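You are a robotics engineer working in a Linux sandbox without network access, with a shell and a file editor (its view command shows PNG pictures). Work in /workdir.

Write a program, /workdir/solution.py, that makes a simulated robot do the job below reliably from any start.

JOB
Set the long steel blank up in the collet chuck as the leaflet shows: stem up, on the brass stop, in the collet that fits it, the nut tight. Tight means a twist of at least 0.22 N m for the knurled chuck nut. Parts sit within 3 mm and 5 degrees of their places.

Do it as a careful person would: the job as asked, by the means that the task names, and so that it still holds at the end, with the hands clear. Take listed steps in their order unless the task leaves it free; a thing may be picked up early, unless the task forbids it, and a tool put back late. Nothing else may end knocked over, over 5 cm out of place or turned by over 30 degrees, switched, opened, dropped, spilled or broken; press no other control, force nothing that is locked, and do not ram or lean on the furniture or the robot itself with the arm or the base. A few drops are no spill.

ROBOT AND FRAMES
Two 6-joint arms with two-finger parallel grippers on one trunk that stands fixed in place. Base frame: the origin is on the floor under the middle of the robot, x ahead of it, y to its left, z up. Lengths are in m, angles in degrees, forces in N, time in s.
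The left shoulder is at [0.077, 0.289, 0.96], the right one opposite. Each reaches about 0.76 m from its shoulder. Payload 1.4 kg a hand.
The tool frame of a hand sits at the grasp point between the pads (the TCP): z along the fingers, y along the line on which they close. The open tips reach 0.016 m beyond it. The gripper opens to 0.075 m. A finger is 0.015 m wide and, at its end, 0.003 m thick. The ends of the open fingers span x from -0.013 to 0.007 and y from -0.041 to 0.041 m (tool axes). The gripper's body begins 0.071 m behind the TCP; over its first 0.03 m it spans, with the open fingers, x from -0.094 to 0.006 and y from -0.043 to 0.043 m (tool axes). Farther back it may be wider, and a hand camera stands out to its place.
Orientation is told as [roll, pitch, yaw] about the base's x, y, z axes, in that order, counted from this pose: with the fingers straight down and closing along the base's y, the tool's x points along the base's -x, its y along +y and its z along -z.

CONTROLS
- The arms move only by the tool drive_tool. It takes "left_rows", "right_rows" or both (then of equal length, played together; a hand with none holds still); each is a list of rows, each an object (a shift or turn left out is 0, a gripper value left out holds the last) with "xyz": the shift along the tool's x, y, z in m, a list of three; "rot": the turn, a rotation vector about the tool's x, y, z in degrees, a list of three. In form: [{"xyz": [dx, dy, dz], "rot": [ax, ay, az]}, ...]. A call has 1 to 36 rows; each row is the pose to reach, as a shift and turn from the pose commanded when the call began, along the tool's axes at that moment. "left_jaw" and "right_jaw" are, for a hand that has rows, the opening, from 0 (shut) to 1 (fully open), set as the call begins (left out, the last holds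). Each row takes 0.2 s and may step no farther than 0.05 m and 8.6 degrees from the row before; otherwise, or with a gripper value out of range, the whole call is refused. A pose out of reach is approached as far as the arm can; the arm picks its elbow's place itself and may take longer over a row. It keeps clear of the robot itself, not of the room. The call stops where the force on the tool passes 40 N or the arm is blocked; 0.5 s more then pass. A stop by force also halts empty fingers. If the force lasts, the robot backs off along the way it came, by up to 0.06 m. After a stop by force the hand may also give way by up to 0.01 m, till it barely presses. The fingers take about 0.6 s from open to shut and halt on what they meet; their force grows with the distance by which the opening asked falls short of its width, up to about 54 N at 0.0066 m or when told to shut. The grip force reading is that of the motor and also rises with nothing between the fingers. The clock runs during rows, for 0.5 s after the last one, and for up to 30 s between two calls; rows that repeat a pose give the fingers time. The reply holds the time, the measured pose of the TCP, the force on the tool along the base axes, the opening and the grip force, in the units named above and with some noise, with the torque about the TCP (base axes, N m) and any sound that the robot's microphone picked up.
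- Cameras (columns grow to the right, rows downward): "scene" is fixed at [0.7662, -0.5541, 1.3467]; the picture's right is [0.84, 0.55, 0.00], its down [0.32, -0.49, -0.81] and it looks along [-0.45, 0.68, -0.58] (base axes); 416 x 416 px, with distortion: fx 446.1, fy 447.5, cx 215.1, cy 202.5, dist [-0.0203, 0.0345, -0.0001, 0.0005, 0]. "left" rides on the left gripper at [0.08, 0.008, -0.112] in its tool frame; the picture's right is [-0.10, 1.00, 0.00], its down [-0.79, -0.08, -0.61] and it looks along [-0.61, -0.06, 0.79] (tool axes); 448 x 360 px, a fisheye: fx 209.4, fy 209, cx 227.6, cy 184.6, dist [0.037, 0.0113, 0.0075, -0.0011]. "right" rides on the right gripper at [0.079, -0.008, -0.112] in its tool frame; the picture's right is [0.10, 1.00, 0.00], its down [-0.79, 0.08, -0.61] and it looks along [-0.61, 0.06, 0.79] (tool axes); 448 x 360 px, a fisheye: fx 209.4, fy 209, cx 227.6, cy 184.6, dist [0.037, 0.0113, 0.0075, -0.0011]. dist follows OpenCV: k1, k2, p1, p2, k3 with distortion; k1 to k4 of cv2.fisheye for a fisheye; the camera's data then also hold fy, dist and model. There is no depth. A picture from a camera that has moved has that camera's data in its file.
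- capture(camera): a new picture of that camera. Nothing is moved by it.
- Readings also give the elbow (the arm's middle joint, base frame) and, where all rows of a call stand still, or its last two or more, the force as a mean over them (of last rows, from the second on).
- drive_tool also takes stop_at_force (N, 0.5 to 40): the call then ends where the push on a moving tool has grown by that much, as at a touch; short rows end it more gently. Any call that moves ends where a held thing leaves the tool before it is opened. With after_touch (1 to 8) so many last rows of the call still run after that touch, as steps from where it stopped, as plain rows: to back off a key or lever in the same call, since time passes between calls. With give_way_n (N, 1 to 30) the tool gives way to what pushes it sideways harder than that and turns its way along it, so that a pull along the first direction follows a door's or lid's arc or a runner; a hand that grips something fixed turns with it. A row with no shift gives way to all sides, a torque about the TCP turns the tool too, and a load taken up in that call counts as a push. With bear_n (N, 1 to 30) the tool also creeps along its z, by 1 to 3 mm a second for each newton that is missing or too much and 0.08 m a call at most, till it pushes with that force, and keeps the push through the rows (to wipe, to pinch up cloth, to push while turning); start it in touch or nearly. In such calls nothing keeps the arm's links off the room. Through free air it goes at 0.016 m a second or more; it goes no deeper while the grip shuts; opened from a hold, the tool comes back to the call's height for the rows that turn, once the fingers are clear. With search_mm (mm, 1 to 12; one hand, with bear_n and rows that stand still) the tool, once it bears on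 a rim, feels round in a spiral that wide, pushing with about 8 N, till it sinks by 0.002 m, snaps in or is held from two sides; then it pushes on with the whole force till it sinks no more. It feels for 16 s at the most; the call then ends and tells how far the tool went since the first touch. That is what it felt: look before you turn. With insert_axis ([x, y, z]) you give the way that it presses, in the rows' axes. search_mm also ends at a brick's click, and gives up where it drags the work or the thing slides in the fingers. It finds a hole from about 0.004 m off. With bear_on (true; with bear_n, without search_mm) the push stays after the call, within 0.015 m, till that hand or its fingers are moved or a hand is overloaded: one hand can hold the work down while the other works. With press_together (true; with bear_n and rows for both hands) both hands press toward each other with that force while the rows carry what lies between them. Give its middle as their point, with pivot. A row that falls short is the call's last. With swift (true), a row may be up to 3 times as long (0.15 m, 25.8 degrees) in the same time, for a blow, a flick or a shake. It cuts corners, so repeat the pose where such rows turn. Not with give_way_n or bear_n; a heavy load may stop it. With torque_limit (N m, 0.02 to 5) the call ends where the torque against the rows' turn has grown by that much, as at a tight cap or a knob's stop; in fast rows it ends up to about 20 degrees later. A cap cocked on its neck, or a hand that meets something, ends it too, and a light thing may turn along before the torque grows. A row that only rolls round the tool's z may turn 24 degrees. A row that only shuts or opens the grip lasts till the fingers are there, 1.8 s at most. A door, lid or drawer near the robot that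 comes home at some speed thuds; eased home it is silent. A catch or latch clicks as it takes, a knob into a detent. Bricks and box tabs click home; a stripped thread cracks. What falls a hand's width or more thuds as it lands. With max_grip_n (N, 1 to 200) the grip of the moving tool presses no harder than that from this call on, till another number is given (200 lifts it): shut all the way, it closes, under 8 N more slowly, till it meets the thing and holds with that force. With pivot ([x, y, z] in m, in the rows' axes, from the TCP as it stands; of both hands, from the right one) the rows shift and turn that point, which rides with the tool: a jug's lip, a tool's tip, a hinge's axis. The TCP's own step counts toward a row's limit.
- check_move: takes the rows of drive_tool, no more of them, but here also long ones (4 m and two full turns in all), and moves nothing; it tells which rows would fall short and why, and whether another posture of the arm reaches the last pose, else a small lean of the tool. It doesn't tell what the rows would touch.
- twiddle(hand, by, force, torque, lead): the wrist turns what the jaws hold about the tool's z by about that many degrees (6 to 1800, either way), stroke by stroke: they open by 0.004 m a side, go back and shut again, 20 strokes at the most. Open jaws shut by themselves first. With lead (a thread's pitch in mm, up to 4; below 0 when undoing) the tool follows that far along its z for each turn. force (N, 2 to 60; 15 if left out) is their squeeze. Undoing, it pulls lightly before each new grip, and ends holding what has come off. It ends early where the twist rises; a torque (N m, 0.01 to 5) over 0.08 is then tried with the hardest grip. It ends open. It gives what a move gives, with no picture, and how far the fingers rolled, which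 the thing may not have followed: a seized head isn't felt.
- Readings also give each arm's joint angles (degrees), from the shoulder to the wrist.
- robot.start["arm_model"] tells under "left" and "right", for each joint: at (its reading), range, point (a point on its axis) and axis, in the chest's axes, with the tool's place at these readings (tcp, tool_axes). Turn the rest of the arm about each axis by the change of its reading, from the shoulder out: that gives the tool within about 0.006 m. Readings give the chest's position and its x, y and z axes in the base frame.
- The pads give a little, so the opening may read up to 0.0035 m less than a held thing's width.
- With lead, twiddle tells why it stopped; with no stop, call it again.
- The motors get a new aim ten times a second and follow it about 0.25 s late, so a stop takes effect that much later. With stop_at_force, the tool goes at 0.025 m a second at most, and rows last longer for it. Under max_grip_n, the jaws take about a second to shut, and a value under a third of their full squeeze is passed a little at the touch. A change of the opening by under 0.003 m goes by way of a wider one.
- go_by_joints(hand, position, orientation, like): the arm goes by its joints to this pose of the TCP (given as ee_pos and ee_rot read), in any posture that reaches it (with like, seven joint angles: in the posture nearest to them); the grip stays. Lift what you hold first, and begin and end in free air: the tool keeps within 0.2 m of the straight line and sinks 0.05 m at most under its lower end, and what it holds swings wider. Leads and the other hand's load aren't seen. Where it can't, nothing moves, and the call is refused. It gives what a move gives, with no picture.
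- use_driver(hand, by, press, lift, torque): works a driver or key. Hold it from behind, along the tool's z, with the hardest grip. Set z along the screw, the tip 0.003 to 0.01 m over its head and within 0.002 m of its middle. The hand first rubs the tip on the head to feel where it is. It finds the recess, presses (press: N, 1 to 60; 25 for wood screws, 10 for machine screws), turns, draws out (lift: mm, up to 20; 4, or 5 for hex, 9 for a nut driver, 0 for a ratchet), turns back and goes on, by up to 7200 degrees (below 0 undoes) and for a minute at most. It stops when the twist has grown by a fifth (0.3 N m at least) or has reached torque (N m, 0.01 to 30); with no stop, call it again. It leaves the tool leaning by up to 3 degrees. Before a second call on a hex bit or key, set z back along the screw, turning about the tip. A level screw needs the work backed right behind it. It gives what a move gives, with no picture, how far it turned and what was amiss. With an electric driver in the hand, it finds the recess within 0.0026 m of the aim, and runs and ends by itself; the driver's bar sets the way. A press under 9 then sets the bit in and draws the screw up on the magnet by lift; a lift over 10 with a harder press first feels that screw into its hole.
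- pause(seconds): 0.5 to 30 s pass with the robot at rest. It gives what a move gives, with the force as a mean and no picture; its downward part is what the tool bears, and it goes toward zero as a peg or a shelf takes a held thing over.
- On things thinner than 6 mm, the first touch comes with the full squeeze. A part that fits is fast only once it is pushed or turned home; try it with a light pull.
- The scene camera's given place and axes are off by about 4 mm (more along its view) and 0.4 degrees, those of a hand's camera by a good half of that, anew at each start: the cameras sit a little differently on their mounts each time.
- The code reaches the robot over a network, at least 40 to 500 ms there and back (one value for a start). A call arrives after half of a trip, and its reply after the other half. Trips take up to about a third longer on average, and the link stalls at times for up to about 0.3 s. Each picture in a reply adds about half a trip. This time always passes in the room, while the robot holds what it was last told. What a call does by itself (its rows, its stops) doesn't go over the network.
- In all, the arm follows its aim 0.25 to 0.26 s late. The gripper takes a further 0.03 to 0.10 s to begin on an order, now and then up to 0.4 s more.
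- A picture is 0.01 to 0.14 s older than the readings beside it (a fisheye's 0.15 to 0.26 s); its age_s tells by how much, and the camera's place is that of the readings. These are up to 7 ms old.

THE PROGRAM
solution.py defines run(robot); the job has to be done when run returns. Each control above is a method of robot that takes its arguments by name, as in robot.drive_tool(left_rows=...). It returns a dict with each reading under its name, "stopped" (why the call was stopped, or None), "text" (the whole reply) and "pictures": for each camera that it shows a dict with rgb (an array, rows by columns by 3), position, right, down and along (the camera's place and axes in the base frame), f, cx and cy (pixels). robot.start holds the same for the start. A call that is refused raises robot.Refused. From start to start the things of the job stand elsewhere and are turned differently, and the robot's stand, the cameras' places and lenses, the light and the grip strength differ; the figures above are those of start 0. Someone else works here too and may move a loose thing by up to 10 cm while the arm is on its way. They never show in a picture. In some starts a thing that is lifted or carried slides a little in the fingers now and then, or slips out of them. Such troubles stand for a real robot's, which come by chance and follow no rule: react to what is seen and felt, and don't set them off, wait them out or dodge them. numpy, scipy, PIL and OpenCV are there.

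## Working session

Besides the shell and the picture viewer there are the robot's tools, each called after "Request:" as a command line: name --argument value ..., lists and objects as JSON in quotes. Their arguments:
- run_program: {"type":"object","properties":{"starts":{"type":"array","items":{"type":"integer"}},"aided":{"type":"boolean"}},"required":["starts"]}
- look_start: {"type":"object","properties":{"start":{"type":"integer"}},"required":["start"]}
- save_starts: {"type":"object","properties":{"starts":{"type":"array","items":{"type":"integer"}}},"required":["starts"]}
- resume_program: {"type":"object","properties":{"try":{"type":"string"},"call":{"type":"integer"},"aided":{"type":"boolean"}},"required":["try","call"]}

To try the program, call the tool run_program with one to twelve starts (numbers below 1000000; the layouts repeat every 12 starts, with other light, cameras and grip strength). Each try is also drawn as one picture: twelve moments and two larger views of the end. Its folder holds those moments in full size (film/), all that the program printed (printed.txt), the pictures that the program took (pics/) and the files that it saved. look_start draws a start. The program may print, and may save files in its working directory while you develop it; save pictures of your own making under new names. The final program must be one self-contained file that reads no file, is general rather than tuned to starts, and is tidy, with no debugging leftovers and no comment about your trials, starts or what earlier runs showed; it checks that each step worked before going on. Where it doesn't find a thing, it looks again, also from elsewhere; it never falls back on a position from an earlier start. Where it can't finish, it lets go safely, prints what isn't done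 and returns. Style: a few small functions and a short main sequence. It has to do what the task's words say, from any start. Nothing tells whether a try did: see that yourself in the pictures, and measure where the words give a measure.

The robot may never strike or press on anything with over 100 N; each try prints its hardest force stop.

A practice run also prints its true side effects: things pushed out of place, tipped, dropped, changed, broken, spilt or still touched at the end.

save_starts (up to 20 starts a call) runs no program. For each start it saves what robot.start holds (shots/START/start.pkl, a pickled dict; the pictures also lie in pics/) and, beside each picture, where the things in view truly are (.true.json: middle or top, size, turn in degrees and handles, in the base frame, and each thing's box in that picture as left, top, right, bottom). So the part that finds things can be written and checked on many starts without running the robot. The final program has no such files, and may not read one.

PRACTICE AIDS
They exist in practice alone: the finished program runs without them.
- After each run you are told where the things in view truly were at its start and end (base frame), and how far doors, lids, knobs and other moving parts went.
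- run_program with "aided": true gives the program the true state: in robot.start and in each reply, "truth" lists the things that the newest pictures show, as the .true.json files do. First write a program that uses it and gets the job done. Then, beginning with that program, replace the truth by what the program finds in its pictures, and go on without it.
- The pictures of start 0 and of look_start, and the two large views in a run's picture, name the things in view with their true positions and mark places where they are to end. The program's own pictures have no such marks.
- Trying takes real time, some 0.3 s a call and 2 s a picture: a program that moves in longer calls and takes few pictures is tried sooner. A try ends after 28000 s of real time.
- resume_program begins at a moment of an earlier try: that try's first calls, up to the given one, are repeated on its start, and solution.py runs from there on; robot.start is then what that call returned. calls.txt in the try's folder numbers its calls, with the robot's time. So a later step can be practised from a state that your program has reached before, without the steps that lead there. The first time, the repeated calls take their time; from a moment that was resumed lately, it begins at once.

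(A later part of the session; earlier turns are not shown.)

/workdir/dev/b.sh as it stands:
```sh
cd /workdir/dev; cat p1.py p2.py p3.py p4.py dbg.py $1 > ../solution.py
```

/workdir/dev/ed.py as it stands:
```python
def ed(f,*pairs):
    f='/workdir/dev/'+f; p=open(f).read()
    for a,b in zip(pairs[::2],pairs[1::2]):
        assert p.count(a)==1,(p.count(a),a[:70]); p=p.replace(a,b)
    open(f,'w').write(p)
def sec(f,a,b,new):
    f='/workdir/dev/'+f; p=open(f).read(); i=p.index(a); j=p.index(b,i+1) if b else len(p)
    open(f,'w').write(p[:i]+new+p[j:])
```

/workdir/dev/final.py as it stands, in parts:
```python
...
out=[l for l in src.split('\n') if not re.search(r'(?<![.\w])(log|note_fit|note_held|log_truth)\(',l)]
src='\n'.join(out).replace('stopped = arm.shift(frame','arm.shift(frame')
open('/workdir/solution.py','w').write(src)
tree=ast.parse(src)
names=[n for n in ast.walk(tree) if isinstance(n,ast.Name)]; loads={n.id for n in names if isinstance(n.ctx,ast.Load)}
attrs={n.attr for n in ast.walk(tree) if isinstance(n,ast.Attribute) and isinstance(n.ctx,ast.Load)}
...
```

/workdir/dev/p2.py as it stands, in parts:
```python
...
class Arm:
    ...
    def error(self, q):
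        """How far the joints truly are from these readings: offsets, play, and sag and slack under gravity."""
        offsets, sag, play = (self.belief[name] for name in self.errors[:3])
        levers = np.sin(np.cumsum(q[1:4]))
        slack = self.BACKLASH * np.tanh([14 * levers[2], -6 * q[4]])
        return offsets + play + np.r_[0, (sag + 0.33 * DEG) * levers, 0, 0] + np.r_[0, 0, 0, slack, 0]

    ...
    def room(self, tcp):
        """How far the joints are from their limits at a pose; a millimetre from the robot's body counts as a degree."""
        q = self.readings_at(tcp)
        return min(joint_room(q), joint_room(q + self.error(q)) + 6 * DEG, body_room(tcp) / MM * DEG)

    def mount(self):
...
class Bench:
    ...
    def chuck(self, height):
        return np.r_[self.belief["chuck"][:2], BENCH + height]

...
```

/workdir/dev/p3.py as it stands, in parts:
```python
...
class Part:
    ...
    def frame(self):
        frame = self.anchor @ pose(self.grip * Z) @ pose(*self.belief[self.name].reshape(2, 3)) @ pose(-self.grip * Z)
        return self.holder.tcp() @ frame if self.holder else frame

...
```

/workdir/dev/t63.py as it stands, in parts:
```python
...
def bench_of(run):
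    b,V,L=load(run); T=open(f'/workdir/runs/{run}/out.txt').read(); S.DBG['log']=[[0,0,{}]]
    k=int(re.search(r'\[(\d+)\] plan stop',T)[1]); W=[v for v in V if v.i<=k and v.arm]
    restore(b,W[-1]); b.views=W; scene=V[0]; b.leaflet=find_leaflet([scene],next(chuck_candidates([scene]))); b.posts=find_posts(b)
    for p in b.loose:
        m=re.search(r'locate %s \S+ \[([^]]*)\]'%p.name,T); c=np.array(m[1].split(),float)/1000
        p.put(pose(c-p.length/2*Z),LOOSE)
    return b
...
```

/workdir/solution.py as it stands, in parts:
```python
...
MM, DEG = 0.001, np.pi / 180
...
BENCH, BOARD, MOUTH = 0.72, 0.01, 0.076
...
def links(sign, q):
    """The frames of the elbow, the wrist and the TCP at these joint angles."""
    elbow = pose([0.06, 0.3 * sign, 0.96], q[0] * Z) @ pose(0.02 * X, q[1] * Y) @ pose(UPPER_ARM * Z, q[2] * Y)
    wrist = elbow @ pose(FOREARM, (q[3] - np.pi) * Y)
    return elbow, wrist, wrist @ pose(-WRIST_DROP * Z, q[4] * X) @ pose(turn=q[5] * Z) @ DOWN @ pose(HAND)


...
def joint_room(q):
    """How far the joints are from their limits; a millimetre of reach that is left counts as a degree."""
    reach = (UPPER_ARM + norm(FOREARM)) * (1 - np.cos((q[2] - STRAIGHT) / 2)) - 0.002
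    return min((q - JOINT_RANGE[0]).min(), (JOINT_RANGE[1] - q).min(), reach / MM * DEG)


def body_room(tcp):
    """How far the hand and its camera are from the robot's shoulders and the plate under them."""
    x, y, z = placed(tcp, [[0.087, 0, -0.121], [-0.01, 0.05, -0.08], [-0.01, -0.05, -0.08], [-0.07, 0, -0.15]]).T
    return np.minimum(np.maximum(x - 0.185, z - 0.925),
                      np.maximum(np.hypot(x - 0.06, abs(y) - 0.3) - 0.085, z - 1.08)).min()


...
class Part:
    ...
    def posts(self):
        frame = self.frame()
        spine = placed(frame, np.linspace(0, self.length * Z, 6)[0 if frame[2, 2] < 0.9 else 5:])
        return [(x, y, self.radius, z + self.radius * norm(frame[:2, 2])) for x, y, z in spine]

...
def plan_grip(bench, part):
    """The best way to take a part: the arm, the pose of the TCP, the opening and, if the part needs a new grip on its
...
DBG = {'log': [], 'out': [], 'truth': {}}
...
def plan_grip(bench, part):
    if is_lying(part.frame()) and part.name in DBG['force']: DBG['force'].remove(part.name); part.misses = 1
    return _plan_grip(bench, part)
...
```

```bash
cd /workdir/dev; python3 - <<'E'
from ed import *
ed('p2.py','''        return min(joint_room(q), joint_room(q + self.error(q)) + 6 * DEG, body_room(tcp) / MM * DEG)
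''','''        body = min(body_room(tcp), body_room(links(self.sign, q)[2]))
        return min(joint_room(q), joint_room(q + self.error(q)) + 6 * DEG, body / MM * DEG)
''')
E
sh b.sh; cat > t91.py <<'E'
from t63 import *
for run in sorted(glob.glob('/workdir/runs/037*')):
    run=run.split('/')[-1]; b=bench_of(run); T=open(f'/workdir/runs/{run}/out.txt').read(); t=time.time(); o=[]
    for p in list(b.loose):
        S.DBG['out']=[]; plan_grip(b,p); o.append(' '.join(S.DBG['out'][-1].split()[3:6])+' | '+' '.join(re.search(r'plan %s (.*)'%p.name,T)[1].split()[:3]))
        b.loose.remove(p); b.posts['nose'].append((*b.chuck(0)[:2],p.radius,BENCH+p.seat+p.length))
    print(run[4:],' ;; '.join(o).replace('right','R').replace('left','L').replace('[',''),round(time.time()-t))
E
python3 t91.py; python3 final.py; diff bak047/solution.py ../solution.py
```

```text
start103 L 0 0.54 | L 0 0.55 ;; L 0 0.18 | L 0 0.11 ;; R 35 2.33 | R 35 2.33 ;; L 0 0.17 | L 0 0.05 13
start104 R 0 0.23 | R 0 0.24 ;; L 40 2.67 | L 40 2.67 ;; R 25 1.67 | R 25 1.67 ;; L 0 0.21 | L 0 0.13 12
start105 L 10 0.69 | L 10 0.68 ;; L 5 0.34 | L 0 0.26 ;; L 30 2. | L 30 2.01 ;; R 50 5.26 | R 50 5.27 10
start106 L 0 0.32 | L 0 0.33 ;; L -20 3.68 | L -25 3.78 ;; L 25 1.67 | L 20 1.35 ;; R 50 4.93 | R 50 4.92 10
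start107 L 5 2.67 | L 5 2.66 ;; L 10 0.67 | L 10 0.67 ;; R 40 2.67 | R 40 2.67 ;; L 30 2.02 | L 30 2.02 9
start108 R 30 2.32 | R 30 2.33 ;; L 5 0.42 | L 5 0.37 ;; R 30 2.11 | R 30 2. ;; L 10 0.73 | L 10 0.77 10
start109 L 5 0.6 | L 5 0.63 ;; L 15 1.18 | L 15 1.02 ;; R 35 2.34 | R 35 2.34 ;; L 25 1.84 | L 25 1.67 10
start110 R 5 0.38 | R 5 0.39 ;; R 15 1. | R 15 1. ;; R 40 2.67 | R 40 2.67 ;; L 5 0.34 | L 5 0.34 14
start111 R 50 5.13 | R 50 5.05 ;; L 0 0.14 | L 0 0.09 ;; R 30 2. | L 35 2.33 ;; L 0 0.32 | L 0 0.2 12
start112 L 20 1.37 | L 20 1.37 ;; L 15 1. | L 15 1. ;; R 40 2.69 | R 40 2.69 ;; L 25 1.73 | L 10 0.73 10
start113 R 0 0.34 | R 0 0.34 ;; L 0 0.51 | L 0 0.44 ;; R 30 2. | R 25 1.67 ;; L 0 0.24 | L 0 0.11 13
start114 L 0 0. | L 0 0. ;; L 0 0. | L 0 0. ;; L 0 0.54 | L 0 0.49 ;; L 0 0.67 | L 0 0.67 10
undefined set()
unused set()
unused attrs set()
1520 lines; over 120: 0 max 120
373c373,374
<         return min(joint_room(q), joint_room(q + self.error(q)) + 6 * DEG, body_room(tcp) / MM * DEG)
---
>         body = min(body_room(tcp), body_room(links(self.sign, q)[2]))
>         return min(joint_room(q), joint_room(q + self.error(q)) + 6 * DEG, body / MM * DEG)
432c433
<         self.drive([self.tcp()] * 2, 2 * part.radius + 0.012)
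---
>         self.drive([self.tcp()] * 2, max(self.width, 2 * part.radius) + 0.012)
845c846
<         self.anchor, self.holder, self.fallen, self.sleeved = None, None, False, False
---
>         self.anchor, self.holder, self.fallen, self.sleeved, self.misses = None, None, False, False, 0
1081a1083,1086
> SQUARE, ASKEW, ENDWISE = (0,), (0, 20, -20, 40, -40), (90,)
> # Grips on a part that lies hemmed in: how far below its usual grip, how much higher off the bench, at which skews.
> LAST_RESORTS = {"stop": [(0.008, 0.005, ENDWISE)], "collet": [(0, 0.006, SQUARE)],
>                 "blank": [(shift, 0, ASKEW) for shift in (0.014, 0.028, 0.042)], "nut": []}
1135c1140
< def holds(bench, part, frame, step=5, skews=(0,)):
---
> def holds(bench, part, frame, step=5, skews=SQUARE):
1144c1149
<             width = 2 * part.radius + spare + 0.5 * MM * abs(skew)
---
>             width = spare + (part.length if skew in ENDWISE else 2 * part.radius + 0.5 * MM * abs(skew))
1175c1180
< def rests(bench, part, shift=0):
---
> def rests(bench, part, shift=0, but=()):
1177c1182
<     tilts = {look[0] for look in part.looks} - {PROPPED}
---
>     tilts = {look[0] for look in part.looks} - {PROPPED, *but}
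1184,1190c1189,1195
< def plan_removal(bench, part, skews):
<     """The best way to take a part that is hemmed in, anywhere along its shank, and to put it down in the open."""
<     options, has_shank = [], part.name in ("stop", "blank")
<     for shift in np.arange(0.014, part.grip, 0.014) if has_shank and is_lying(part.frame()) else ():
<         here = holds(bench, part, part.frame() @ pose(-shift * Z), skews=skews)
<         for there in rests(bench, part, shift) if here else ():
<             options += [(here[hold][0] + there[hold][0] + shift / 0.01, hold[0], *here[hold][1:], there[hold][1])
---
> def plan_removal(bench, part):
>     """The best way, if there is one, to take a part that lies hemmed in and to lay it down in the open."""
>     options = [(np.inf, None)]
>     for shift, lift, skews in LAST_RESORTS[part.name] if is_lying(part.frame()) else ():
>         here = holds(bench, part, pose(lift * Z) @ part.frame() @ pose(-shift * Z), skews=skews)
>         for there in rests(bench, part, shift, but=(0, 180)) if here else ():
>             options += [(here[hold][0] + there[hold][0] + shift / 0.01, (hold[0], *here[hold][1:], there[hold][1]))
1192,1195c1197
<     if not options:
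<         raise Trouble(f"the {part.name} is out of reach")
<     best = min(options, key=lambda option: option[0])
<     return best[1:]
---
>     return min(options, key=lambda option: option[0])[1]
1207,1208c1209
<     skews = (0, 20, -20, 40, -40) if part.name == "blank" and is_lying(part.frame()) else (0,)
<     here = holds(bench, part, part.frame(), skews=skews)
---
>     here = holds(bench, part, part.frame(), skews=ASKEW if part.name == "blank" and is_lying(part.frame()) else SQUARE)
1216,1218c1217,1220
<     if cost == np.inf:
<         return plan_removal(bench, part, skews)
<     return hold[0], *here[hold][1:], ahead[hold][1]
---
>     removal = plan_removal(bench, part) if cost == np.inf or part.misses % 2 else None
>     if cost == np.inf and not removal:
>         raise Trouble(f"the {part.name} is out of reach")
>     return removal or (hold[0], *here[hold][1:], ahead[hold][1])
1248,1249c1250,1260
< def is_gripping(arm, part):
<     return abs(arm.width + 0.001 - 2 * part.radius) < 0.003
---
> def is_gripping(arm, width):
>     return abs(arm.width + 0.001 - width) < 0.003
> 
> 
> def squared(part, frame):
>     """The pose in the tool frame into which closing fingers bring a part from this one, and its width between them."""
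>     if abs(frame[1, 2]) > 0.9:
>         middle, turn, span = part.length / 2 * Z, -np.sign(frame[1, 2]) * 90 * DEG * X, part.length
>     else:
>         middle, turn, span = part.grip * Z, np.arctan2(frame[0, 2], frame[2, 2]) * Y, 2 * part.radius
>     return pose(placed(frame, middle) * [1, 0, 1], turn) @ pose(-middle), span
1283c1294,1295
<     if not (closed and is_gripping(arm, part)):
---
>     held, span = squared(part, inv(arm.tcp()) @ part.frame())
>     if not (closed and is_gripping(arm, span)):
1284a1297
>         part.misses += 1
1286,1287d1298
<     held = inv(arm.tcp()) @ part.frame()
<     held = pose(placed(held, part.grip * Z) * [1, 0, 1], np.arctan2(held[0, 2], held[2, 2]) * Y) @ pose(-part.grip * Z)
1289c1300
<     arm.held = part
---
>     arm.held, part.misses = part, 0
1451c1462
<     if not is_gripping(arm, nut):
---
>     if not is_gripping(arm, 2 * nut.radius):
```

```bash
cd /workdir/dev; python3 - <<'E'
from ed import *
ed('p4.py','abs(frame[1, 2]) > 0.9','abs(frame[1, 2]) > 0.75')
E
python3 final.py; mkdir -p bak050; cp p1.py p2.py p3.py p4.py ../solution.py bak050/
```

```text
undefined set()
unused set()
unused attrs set()
1520 lines; over 120: 0 max 120
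```

Request:
run_program --starts '[700,701,702,703,704,705,706,707,708,709,710,711]'

```text
start 700: the program ran to its end; ended at 608 s after 313 calls; force stops 0; side effects: none; picture: runs/050_start700/film.png
truly, at the start (base frame, m): depth stop middle [0.571, 0.103, 0.735], turned 8.0 degrees; red-ringed collet middle [0.568, 0.183, 0.738], turned 120.0 degrees; long steel blank middle [0.624, -0.027, 0.772], turned -106.0 degrees; knurled chuck nut middle [0.433, 0.183, 0.738], turned 116.0 degrees; yellow-ringed collet middle [0.478, 0.287, 0.748], turned -90.0 degrees; round nozzle middle [0.475, -0.137, 0.746], turned -90.0 degrees; collet board middle [0.54, 0.287, 0.729], turned -90.0 degrees; two-way branch middle [0.475, -0.209, 0.752], turned -90.0 degrees; blue-ringed collet middle [0.602, 0.287, 0.748], turned -90.0 degrees; hose board middle [0.52, -0.173, 0.73], turned -90.0 degrees; coolant valve fitting middle [0.56, -0.137, 0.759], turned -90.0 degrees; chuck parts board middle [0.561, -0.009, 0.732], turned -106.0 degrees; short hose piece middle [0.565, -0.209, 0.751], turned -90.0 degrees; collet chuck leaflet middle [0.764, 0.122, 0.867], turned -87.0 degrees
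truly, at the end (base frame, m): long steel blank middle [0.486, 0.127, 0.812], turned -85.0 degrees; knurled chuck nut middle [0.486, 0.127, 0.797], turned 61.0 degrees; yellow-ringed collet middle [0.478, 0.287, 0.748], turned -90.0 degrees; two-way branch middle [0.475, -0.209, 0.752], turned -90.0 degrees
the nut slipped out of the fingers
The nut went down by 4.6 mm and bore 0.54 N m.

start 701: the program ran to its end; ended at 575 s after 274 calls; force stops 0; side effects: none; picture: runs/050_start701/film.png
truly, at the start (base frame, m): depth stop middle [0.447, -0.056, 0.735], turned -14.0 degrees; red-ringed collet middle [0.407, 0.113, 0.738], turned -1.0 degrees; long steel blank middle [0.575, -0.02, 0.772], turned -41.0 degrees; knurled chuck nut middle [0.469, 0.085, 0.733], turned 123.0 degrees; yellow-ringed collet middle [0.277, 0.117, 0.748], turned -45.0 degrees; blue-ringed collet middle [0.364, 0.204, 0.748], turned -45.0 degrees; collet board middle [0.32, 0.16, 0.729], turned -45.0 degrees; chuck parts board middle [0.532, -0.071, 0.732], turned -41.0 degrees; round nozzle middle [0.574, -0.185, 0.746], turned -45.0 degrees; collet chuck leaflet middle [0.623, 0.191, 0.867], turned -45.0 degrees; coolant valve fitting middle [0.634, -0.125, 0.759], turned -45.0 degrees; two-way branch middle [0.625, -0.236, 0.752], turned -45.0 degrees; hose board middle [0.631, -0.179, 0.73], turned -45.0 degrees
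truly, at the end (base frame, m): long steel blank middle [0.395, 0.009, 0.812], turned -38.0 degrees; knurled chuck nut middle [0.395, 0.009, 0.796], turned 55.0 degrees; blue-ringed collet middle [0.364, 0.204, 0.748], turned -45.0 degrees; collet board middle [0.32, 0.16, 0.729], turned -45.0 degrees; yellow-ringed collet middle [0.277, 0.117, 0.748], turned -45.0 degrees
The nut went down by 4.4 mm and bore 0.42 N m.

start 702: the program ran to its end; ended at 480 s after 229 calls; force stops 0; side effects: none; picture: runs/050_start702/film.png
truly, at the start (base frame, m): depth stop middle [0.423, 0.444, 0.735], turned 109.0 degrees; red-ringed collet middle [0.427, 0.238, 0.738], turned -17.0 degrees; long steel blank middle [0.573, 0.371, 0.772], turned -38.0 degrees; knurled chuck nut middle [0.266, 0.356, 0.733], turned -51.0 degrees; yellow-ringed collet middle [0.241, 0.435, 0.748], turned -45.0 degrees; collet board middle [0.285, 0.479, 0.729], turned -45.0 degrees; blue-ringed collet middle [0.329, 0.522, 0.748], turned -45.0 degrees; chuck parts board middle [0.533, 0.318, 0.732], turned -38.0 degrees; collet chuck leaflet middle [0.565, 0.533, 0.867], turned -45.0 degrees; round nozzle middle [0.539, 0.133, 0.746], turned -45.0 degrees; coolant valve fitting middle [0.599, 0.193, 0.759], turned -45.0 degrees; two-way branch middle [0.59, 0.082, 0.752], turned -45.0 degrees; hose board middle [0.596, 0.139, 0.73], turned -45.0 degrees; short hose piece middle [0.653, 0.146, 0.751], turned -45.0 degrees
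truly, at the end (base frame, m): long steel blank middle [0.36, 0.327, 0.812], turned 34.0 degrees; knurled chuck nut middle [0.36, 0.327, 0.796], turned 116.0 degrees; yellow-ringed collet middle [0.241, 0.435, 0.748], turned -45.0 degrees; collet board middle [0.285, 0.479, 0.729], turned -45.0 degrees; blue-ringed collet middle [0.329, 0.522, 0.748], turned -45.0 degrees; collet chuck leaflet middle [0.565, 0.533, 0.867], turned -45.0 degrees; chuck parts board middle [0.533, 0.318, 0.732], turned -38.0 degrees
The nut went down by 4.0 mm and bore 0.38 N m.

start 703: the program ran to its end; ended at 807 s after 429 calls; force stops 0; side effects: none; picture: runs/050_start703/film.png
truly, at the start (base frame, m): depth stop middle [0.373, -0.068, 0.735], turned -21.0 degrees; red-ringed collet middle [0.425, 0.209, 0.738], turned -24.0 degrees; long steel blank middle [0.599, -0.009, 0.772], turned -50.0 degrees; knurled chuck nut middle [0.473, 0.155, 0.733], turned -70.0 degrees; yellow-ringed collet middle [0.277, 0.117, 0.748], turned -45.0 degrees; blue-ringed collet middle [0.364, 0.204, 0.748], turned -45.0 degrees; collet board middle [0.32, 0.16, 0.729], turned -45.0 degrees; chuck parts board middle [0.548, -0.052, 0.732], turned -50.0 degrees; round nozzle middle [0.574, -0.185, 0.746], turned -45.0 degrees; collet chuck leaflet middle [0.609, 0.198, 0.867], turned -46.0 degrees; coolant valve fitting middle [0.634, -0.125, 0.759], turned -45.0 degrees; two-way branch middle [0.625, -0.236, 0.752], turned -45.0 degrees; hose board middle [0.631, -0.179, 0.73], turned -45.0 degrees; short hose piece middle [0.689, -0.173, 0.751], turned -45.0 degrees
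truly, at the end (base frame, m): long steel blank middle [0.396, 0.009, 0.812], turned -52.0 degrees; knurled chuck nut middle [0.395, 0.009, 0.796], turned -160.0 degrees; blue-ringed collet middle [0.364, 0.204, 0.748], turned -45.0 degrees; collet board middle [0.32, 0.16, 0.729], turned -45.0 degrees; yellow-ringed collet middle [0.276, 0.116, 0.748], turned -45.0 degrees
the collet slipped out of the fingers
the fingers did not get the collet
the blank slipped out of the fingers
the blank slipped out of the fingers
The nut went down by 3.9 mm and bore 0.47 N m.

start 704: the program ran to its end; ended at 606 s after 286 calls; force stops 0; side effects: none; picture: runs/050_start704/film.png
truly, at the start (base frame, m): depth stop middle [0.338, 0.073, 0.735], turned 33.0 degrees; red-ringed collet middle [0.634, 0.027, 0.738], turned -115.0 degrees; long steel blank middle [0.563, -0.018, 0.772], turned -48.0 degrees; knurled chuck nut middle [0.506, 0.132, 0.733], turned 42.0 degrees; blue-ringed collet middle [0.364, 0.204, 0.748], turned -45.0 degrees; yellow-ringed collet middle [0.277, 0.117, 0.748], turned -45.0 degrees; collet board middle [0.32, 0.16, 0.729], turned -45.0 degrees; collet chuck leaflet middle [0.601, 0.215, 0.867], turned -45.0 degrees; chuck parts board middle [0.514, -0.062, 0.732], turned -48.0 degrees; round nozzle middle [0.574, -0.185, 0.746], turned -45.0 degrees; coolant valve fitting middle [0.634, -0.125, 0.759], turned -45.0 degrees; two-way branch middle [0.625, -0.236, 0.752], turned -45.0 degrees; hose board middle [0.631, -0.179, 0.73], turned -45.0 degrees
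truly, at the end (base frame, m): long steel blank middle [0.396, 0.009, 0.812], turned -45.0 degrees; knurled chuck nut middle [0.395, 0.009, 0.796], turned -169.0 degrees; blue-ringed collet middle [0.364, 0.204, 0.748], turned -45.0 degrees; collet board middle [0.32, 0.16, 0.729], turned -45.0 degrees; yellow-ringed collet middle [0.277, 0.117, 0.748], turned -45.0 degrees
The nut went down by 4.4 mm and bore 0.45 N m.

start 705: the program ran to its end; ended at 498 s after 266 calls; force stops 0; side effects: none; picture: runs/050_start705/film.png
truly, at the start (base frame, m): depth stop middle [0.494, 0.047, 0.735], turned -75.0 degrees; red-ringed collet middle [0.395, 0.13, 0.738], turned 58.0 degrees; long steel blank middle [0.587, 0.039, 0.772], turned -43.0 degrees; knurled chuck nut middle [0.685, -0.032, 0.733], turned 93.0 degrees; yellow-ringed collet middle [0.276, 0.117, 0.748], turned -45.0 degrees; blue-ringed collet middle [0.364, 0.204, 0.748], turned -45.0 degrees; collet board middle [0.32, 0.161, 0.729], turned -45.0 degrees; collet chuck leaflet middle [0.598, 0.213, 0.867], turned -44.0 degrees; chuck parts board middle [0.542, -0.01, 0.732], turned -43.0 degrees; round nozzle middle [0.574, -0.185, 0.746], turned -45.0 degrees; coolant valve fitting middle [0.634, -0.125, 0.759], turned -45.0 degrees; two-way branch middle [0.625, -0.236, 0.752], turned -45.0 degrees; hose board middle [0.631, -0.179, 0.73], turned -45.0 degrees; short hose piece middle [0.689, -0.173, 0.751], turned -45.0 degrees
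truly, at the end (base frame, m): red-ringed collet middle [0.395, 0.009, 0.788], turned -27.0 degrees; long steel blank middle [0.395, 0.009, 0.812], turned -61.0 degrees; knurled chuck nut middle [0.395, 0.009, 0.796], turned 27.0 degrees; blue-ringed collet middle [0.364, 0.204, 0.748], turned -45.0 degrees; yellow-ringed collet middle [0.276, 0.117, 0.748], turned -45.0 degrees; collet board middle [0.32, 0.161, 0.729], turned -45.0 degrees
The nut went down by 6.1 mm and bore 0.48 N m.

start 706: the program ran to its end; ended at 495 s after 284 calls; force stops 0; side effects: none; picture: runs/050_start706/film.png
truly, at the start (base frame, m): depth stop middle [0.43, 0.167, 0.735], turned -132.0 degrees; red-ringed collet middle [0.479, 0.206, 0.738], turned -130.0 degrees; long steel blank middle [0.563, 0.055, 0.772], turned -25.0 degrees; knurled chuck nut middle [0.679, -0.024, 0.733], turned -113.0 degrees; yellow-ringed collet middle [0.276, 0.117, 0.748], turned -45.0 degrees; chuck parts board middle [0.535, -0.004, 0.732], turned -25.0 degrees; round nozzle middle [0.574, -0.185, 0.746], turned -45.0 degrees; collet board middle [0.32, 0.161, 0.729], turned -45.0 degrees; coolant valve fitting middle [0.634, -0.125, 0.759], turned -45.0 degrees; blue-ringed collet middle [0.364, 0.204, 0.748], turned -45.0 degrees; two-way branch middle [0.625, -0.236, 0.752], turned -45.0 degrees; hose board middle [0.631, -0.179, 0.73], turned -45.0 degrees; short hose piece middle [0.689, -0.173, 0.751], turned -45.0 degrees; collet chuck leaflet middle [0.601, 0.215, 0.867], turned -45.0 degrees
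truly, at the end (base frame, m): red-ringed collet middle [0.395, 0.009, 0.788], turned -152.0 degrees; long steel blank middle [0.395, 0.009, 0.812], turned -36.0 degrees; knurled chuck nut middle [0.395, 0.009, 0.797], turned -110.0 degrees; blue-ringed collet middle [0.364, 0.204, 0.748], turned -45.0 degrees; yellow-ringed collet middle [0.276, 0.117, 0.748], turned -45.0 degrees; collet board middle [0.32, 0.161, 0.729], turned -45.0 degrees
The nut went down by 5.2 mm and bore 0.60 N m.

start 707: the program ran to its end; ended at 528 s after 264 calls; force stops 0; side effects: none; picture: runs/050_start707/film.png
truly, at the start (base frame, m): depth stop middle [0.487, 0.136, 0.735], turned -63.0 degrees; red-ringed collet middle [0.561, 0.156, 0.738], turned -172.0 degrees; long steel blank middle [0.654, -0.087, 0.772], turned -84.0 degrees; knurled chuck nut middle [0.604, 0.038, 0.733], turned -17.0 degrees; round nozzle middle [0.475, -0.187, 0.746], turned -90.0 degrees; two-way branch middle [0.475, -0.259, 0.752], turned -90.0 degrees; coolant valve fitting middle [0.56, -0.187, 0.759], turned -90.0 degrees; hose board middle [0.52, -0.223, 0.73], turned -90.0 degrees; short hose piece middle [0.565, -0.259, 0.751], turned -90.0 degrees; chuck parts board middle [0.588, -0.094, 0.732], turned -84.0 degrees; yellow-ringed collet middle [0.478, 0.237, 0.748], turned -90.0 degrees
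truly, at the end (base frame, m): long steel blank middle [0.486, 0.077, 0.812], turned -72.0 degrees; knurled chuck nut middle [0.486, 0.077, 0.796], turned -93.0 degrees; two-way branch middle [0.475, -0.259, 0.752], turned -90.0 degrees; yellow-ringed collet middle [0.478, 0.237, 0.748], turned -90.0 degrees; round nozzle middle [0.475, -0.187, 0.746], turned -90.0 degrees
The nut went down by 4.3 mm and bore 0.38 N m.

start 708: the program ran to its end; ended at 515 s after 291 calls; force stops 0; side effects: none; picture: runs/050_start708/film.png
truly, at the start (base frame, m): depth stop middle [0.583, -0.093, 0.735], turned 144.0 degrees; red-ringed collet middle [0.455, 0.123, 0.738], turned -141.0 degrees; long steel blank middle [0.579, -0.004, 0.772], turned -38.0 degrees; knurled chuck nut middle [0.489, 0.046, 0.733], turned 11.0 degrees; blue-ringed collet middle [0.364, 0.204, 0.748], turned -45.0 degrees; yellow-ringed collet middle [0.277, 0.117, 0.748], turned -45.0 degrees; collet board middle [0.32, 0.16, 0.729], turned -45.0 degrees; collet chuck leaflet middle [0.606, 0.169, 0.867], turned -42.0 degrees; chuck parts board middle [0.538, -0.055, 0.732], turned -38.0 degrees; round nozzle middle [0.574, -0.185, 0.746], turned -45.0 degrees
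truly, at the end (base frame, m): long steel blank middle [0.395, 0.009, 0.812], turned -18.0 degrees; knurled chuck nut middle [0.395, 0.009, 0.797], turned -11.0 degrees; blue-ringed collet middle [0.364, 0.204, 0.748], turned -45.0 degrees; yellow-ringed collet middle [0.277, 0.117, 0.748], turned -45.0 degrees; collet board middle [0.32, 0.16, 0.729], turned -45.0 degrees
the nut is not where it was
The nut went down by 4.7 mm and bore 0.58 N m.

start 709: the program ran to its end; ended at 450 s after 252 calls; force stops 0; side effects: none; picture: runs/050_start709/film.png
truly, at the start (base frame, m): depth stop middle [0.46, 0.155, 0.735], turned 83.0 degrees; red-ringed collet middle [0.499, 0.024, 0.738], turned 103.0 degrees; long steel blank middle [0.602, -0.036, 0.772], turned -47.0 degrees; knurled chuck nut middle [0.577, 0.071, 0.733], turned -178.0 degrees; blue-ringed collet middle [0.364, 0.204, 0.748], turned -45.0 degrees; yellow-ringed collet middle [0.277, 0.117, 0.748], turned -45.0 degrees; collet board middle [0.32, 0.16, 0.729], turned -45.0 degrees; collet chuck leaflet middle [0.601, 0.215, 0.867], turned -45.0 degrees; chuck parts board middle [0.554, -0.081, 0.732], turned -47.0 degrees; round nozzle middle [0.574, -0.185, 0.746], turned -45.0 degrees
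truly, at the end (base frame, m): long steel blank middle [0.396, 0.009, 0.812], turned -27.0 degrees; knurled chuck nut middle [0.395, 0.009, 0.797], turned 147.0 degrees; blue-ringed collet middle [0.364, 0.204, 0.748], turned -45.0 degrees; yellow-ringed collet middle [0.277, 0.117, 0.748], turned -45.0 degrees; collet board middle [0.32, 0.16, 0.729], turned -45.0 degrees
The nut went down by 3.5 mm and bore 0.53 N m.

start 710: the program ran to its end; ended at 467 s after 269 calls; force stops 0; side effects: none; picture: runs/050_start710/film.png
truly, at the start (base frame, m): depth stop middle [0.395, -0.088, 0.735], turned -100.0 degrees; red-ringed collet middle [0.499, -0.007, 0.738], turned -52.0 degrees; long steel blank middle [0.622, 0.001, 0.772], turned -41.0 degrees; knurled chuck nut middle [0.488, 0.143, 0.733], turned -172.0 degrees; yellow-ringed collet middle [0.277, 0.117, 0.748], turned -45.0 degrees; blue-ringed collet middle [0.364, 0.204, 0.748], turned -45.0 degrees; collet board middle [0.32, 0.16, 0.729], turned -45.0 degrees; collet chuck leaflet middle [0.606, 0.218, 0.867], turned -46.0 degrees; round nozzle middle [0.574, -0.185, 0.746], turned -45.0 degrees; chuck parts board middle [0.578, -0.049, 0.732], turned -41.0 degrees; coolant valve fitting middle [0.634, -0.125, 0.759], turned -45.0 degrees; two-way branch middle [0.625, -0.236, 0.752], turned -45.0 degrees; hose board middle [0.631, -0.179, 0.73], turned -45.0 degrees; short hose piece middle [0.689, -0.173, 0.751], turned -45.0 degrees
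truly, at the end (base frame, m): long steel blank middle [0.395, 0.009, 0.812], turned -33.0 degrees; knurled chuck nut middle [0.395, 0.009, 0.797], turned 144.0 degrees; blue-ringed collet middle [0.364, 0.204, 0.748], turned -45.0 degrees; yellow-ringed collet middle [0.277, 0.117, 0.748], turned -45.0 degrees; collet board middle [0.32, 0.16, 0.729], turned -45.0 degrees
The nut went down by 3.7 mm and bore 0.48 N m.

start 711: the program ran to its end; ended at 607 s after 324 calls; force stops 0; side effects: none; picture: runs/050_start711/film.png
truly, at the start (base frame, m): depth stop middle [0.69, -0.039, 0.735], turned 109.0 degrees; red-ringed collet middle [0.408, 0.145, 0.738], turned -157.0 degrees; long steel blank middle [0.593, -0.019, 0.772], turned -45.0 degrees; knurled chuck nut middle [0.503, 0.086, 0.733], turned 49.0 degrees; yellow-ringed collet middle [0.277, 0.117, 0.748], turned -45.0 degrees; blue-ringed collet middle [0.364, 0.204, 0.748], turned -45.0 degrees; collet board middle [0.32, 0.16, 0.729], turned -45.0 degrees; collet chuck leaflet middle [0.608, 0.178, 0.867], turned -47.0 degrees; chuck parts board middle [0.547, -0.066, 0.732], turned -45.0 degrees
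truly, at the end (base frame, m): long steel blank middle [0.395, 0.009, 0.812], turned -61.0 degrees; knurled chuck nut middle [0.395, 0.009, 0.796], turned -32.0 degrees; blue-ringed collet middle [0.364, 0.204, 0.748], turned -45.0 degrees; collet board middle [0.32, 0.16, 0.729], turned -45.0 degrees; yellow-ringed collet middle [0.277, 0.117, 0.748], turned -45.0 degrees
The nut went down by 4.4 mm and bore 0.48 N m.
```

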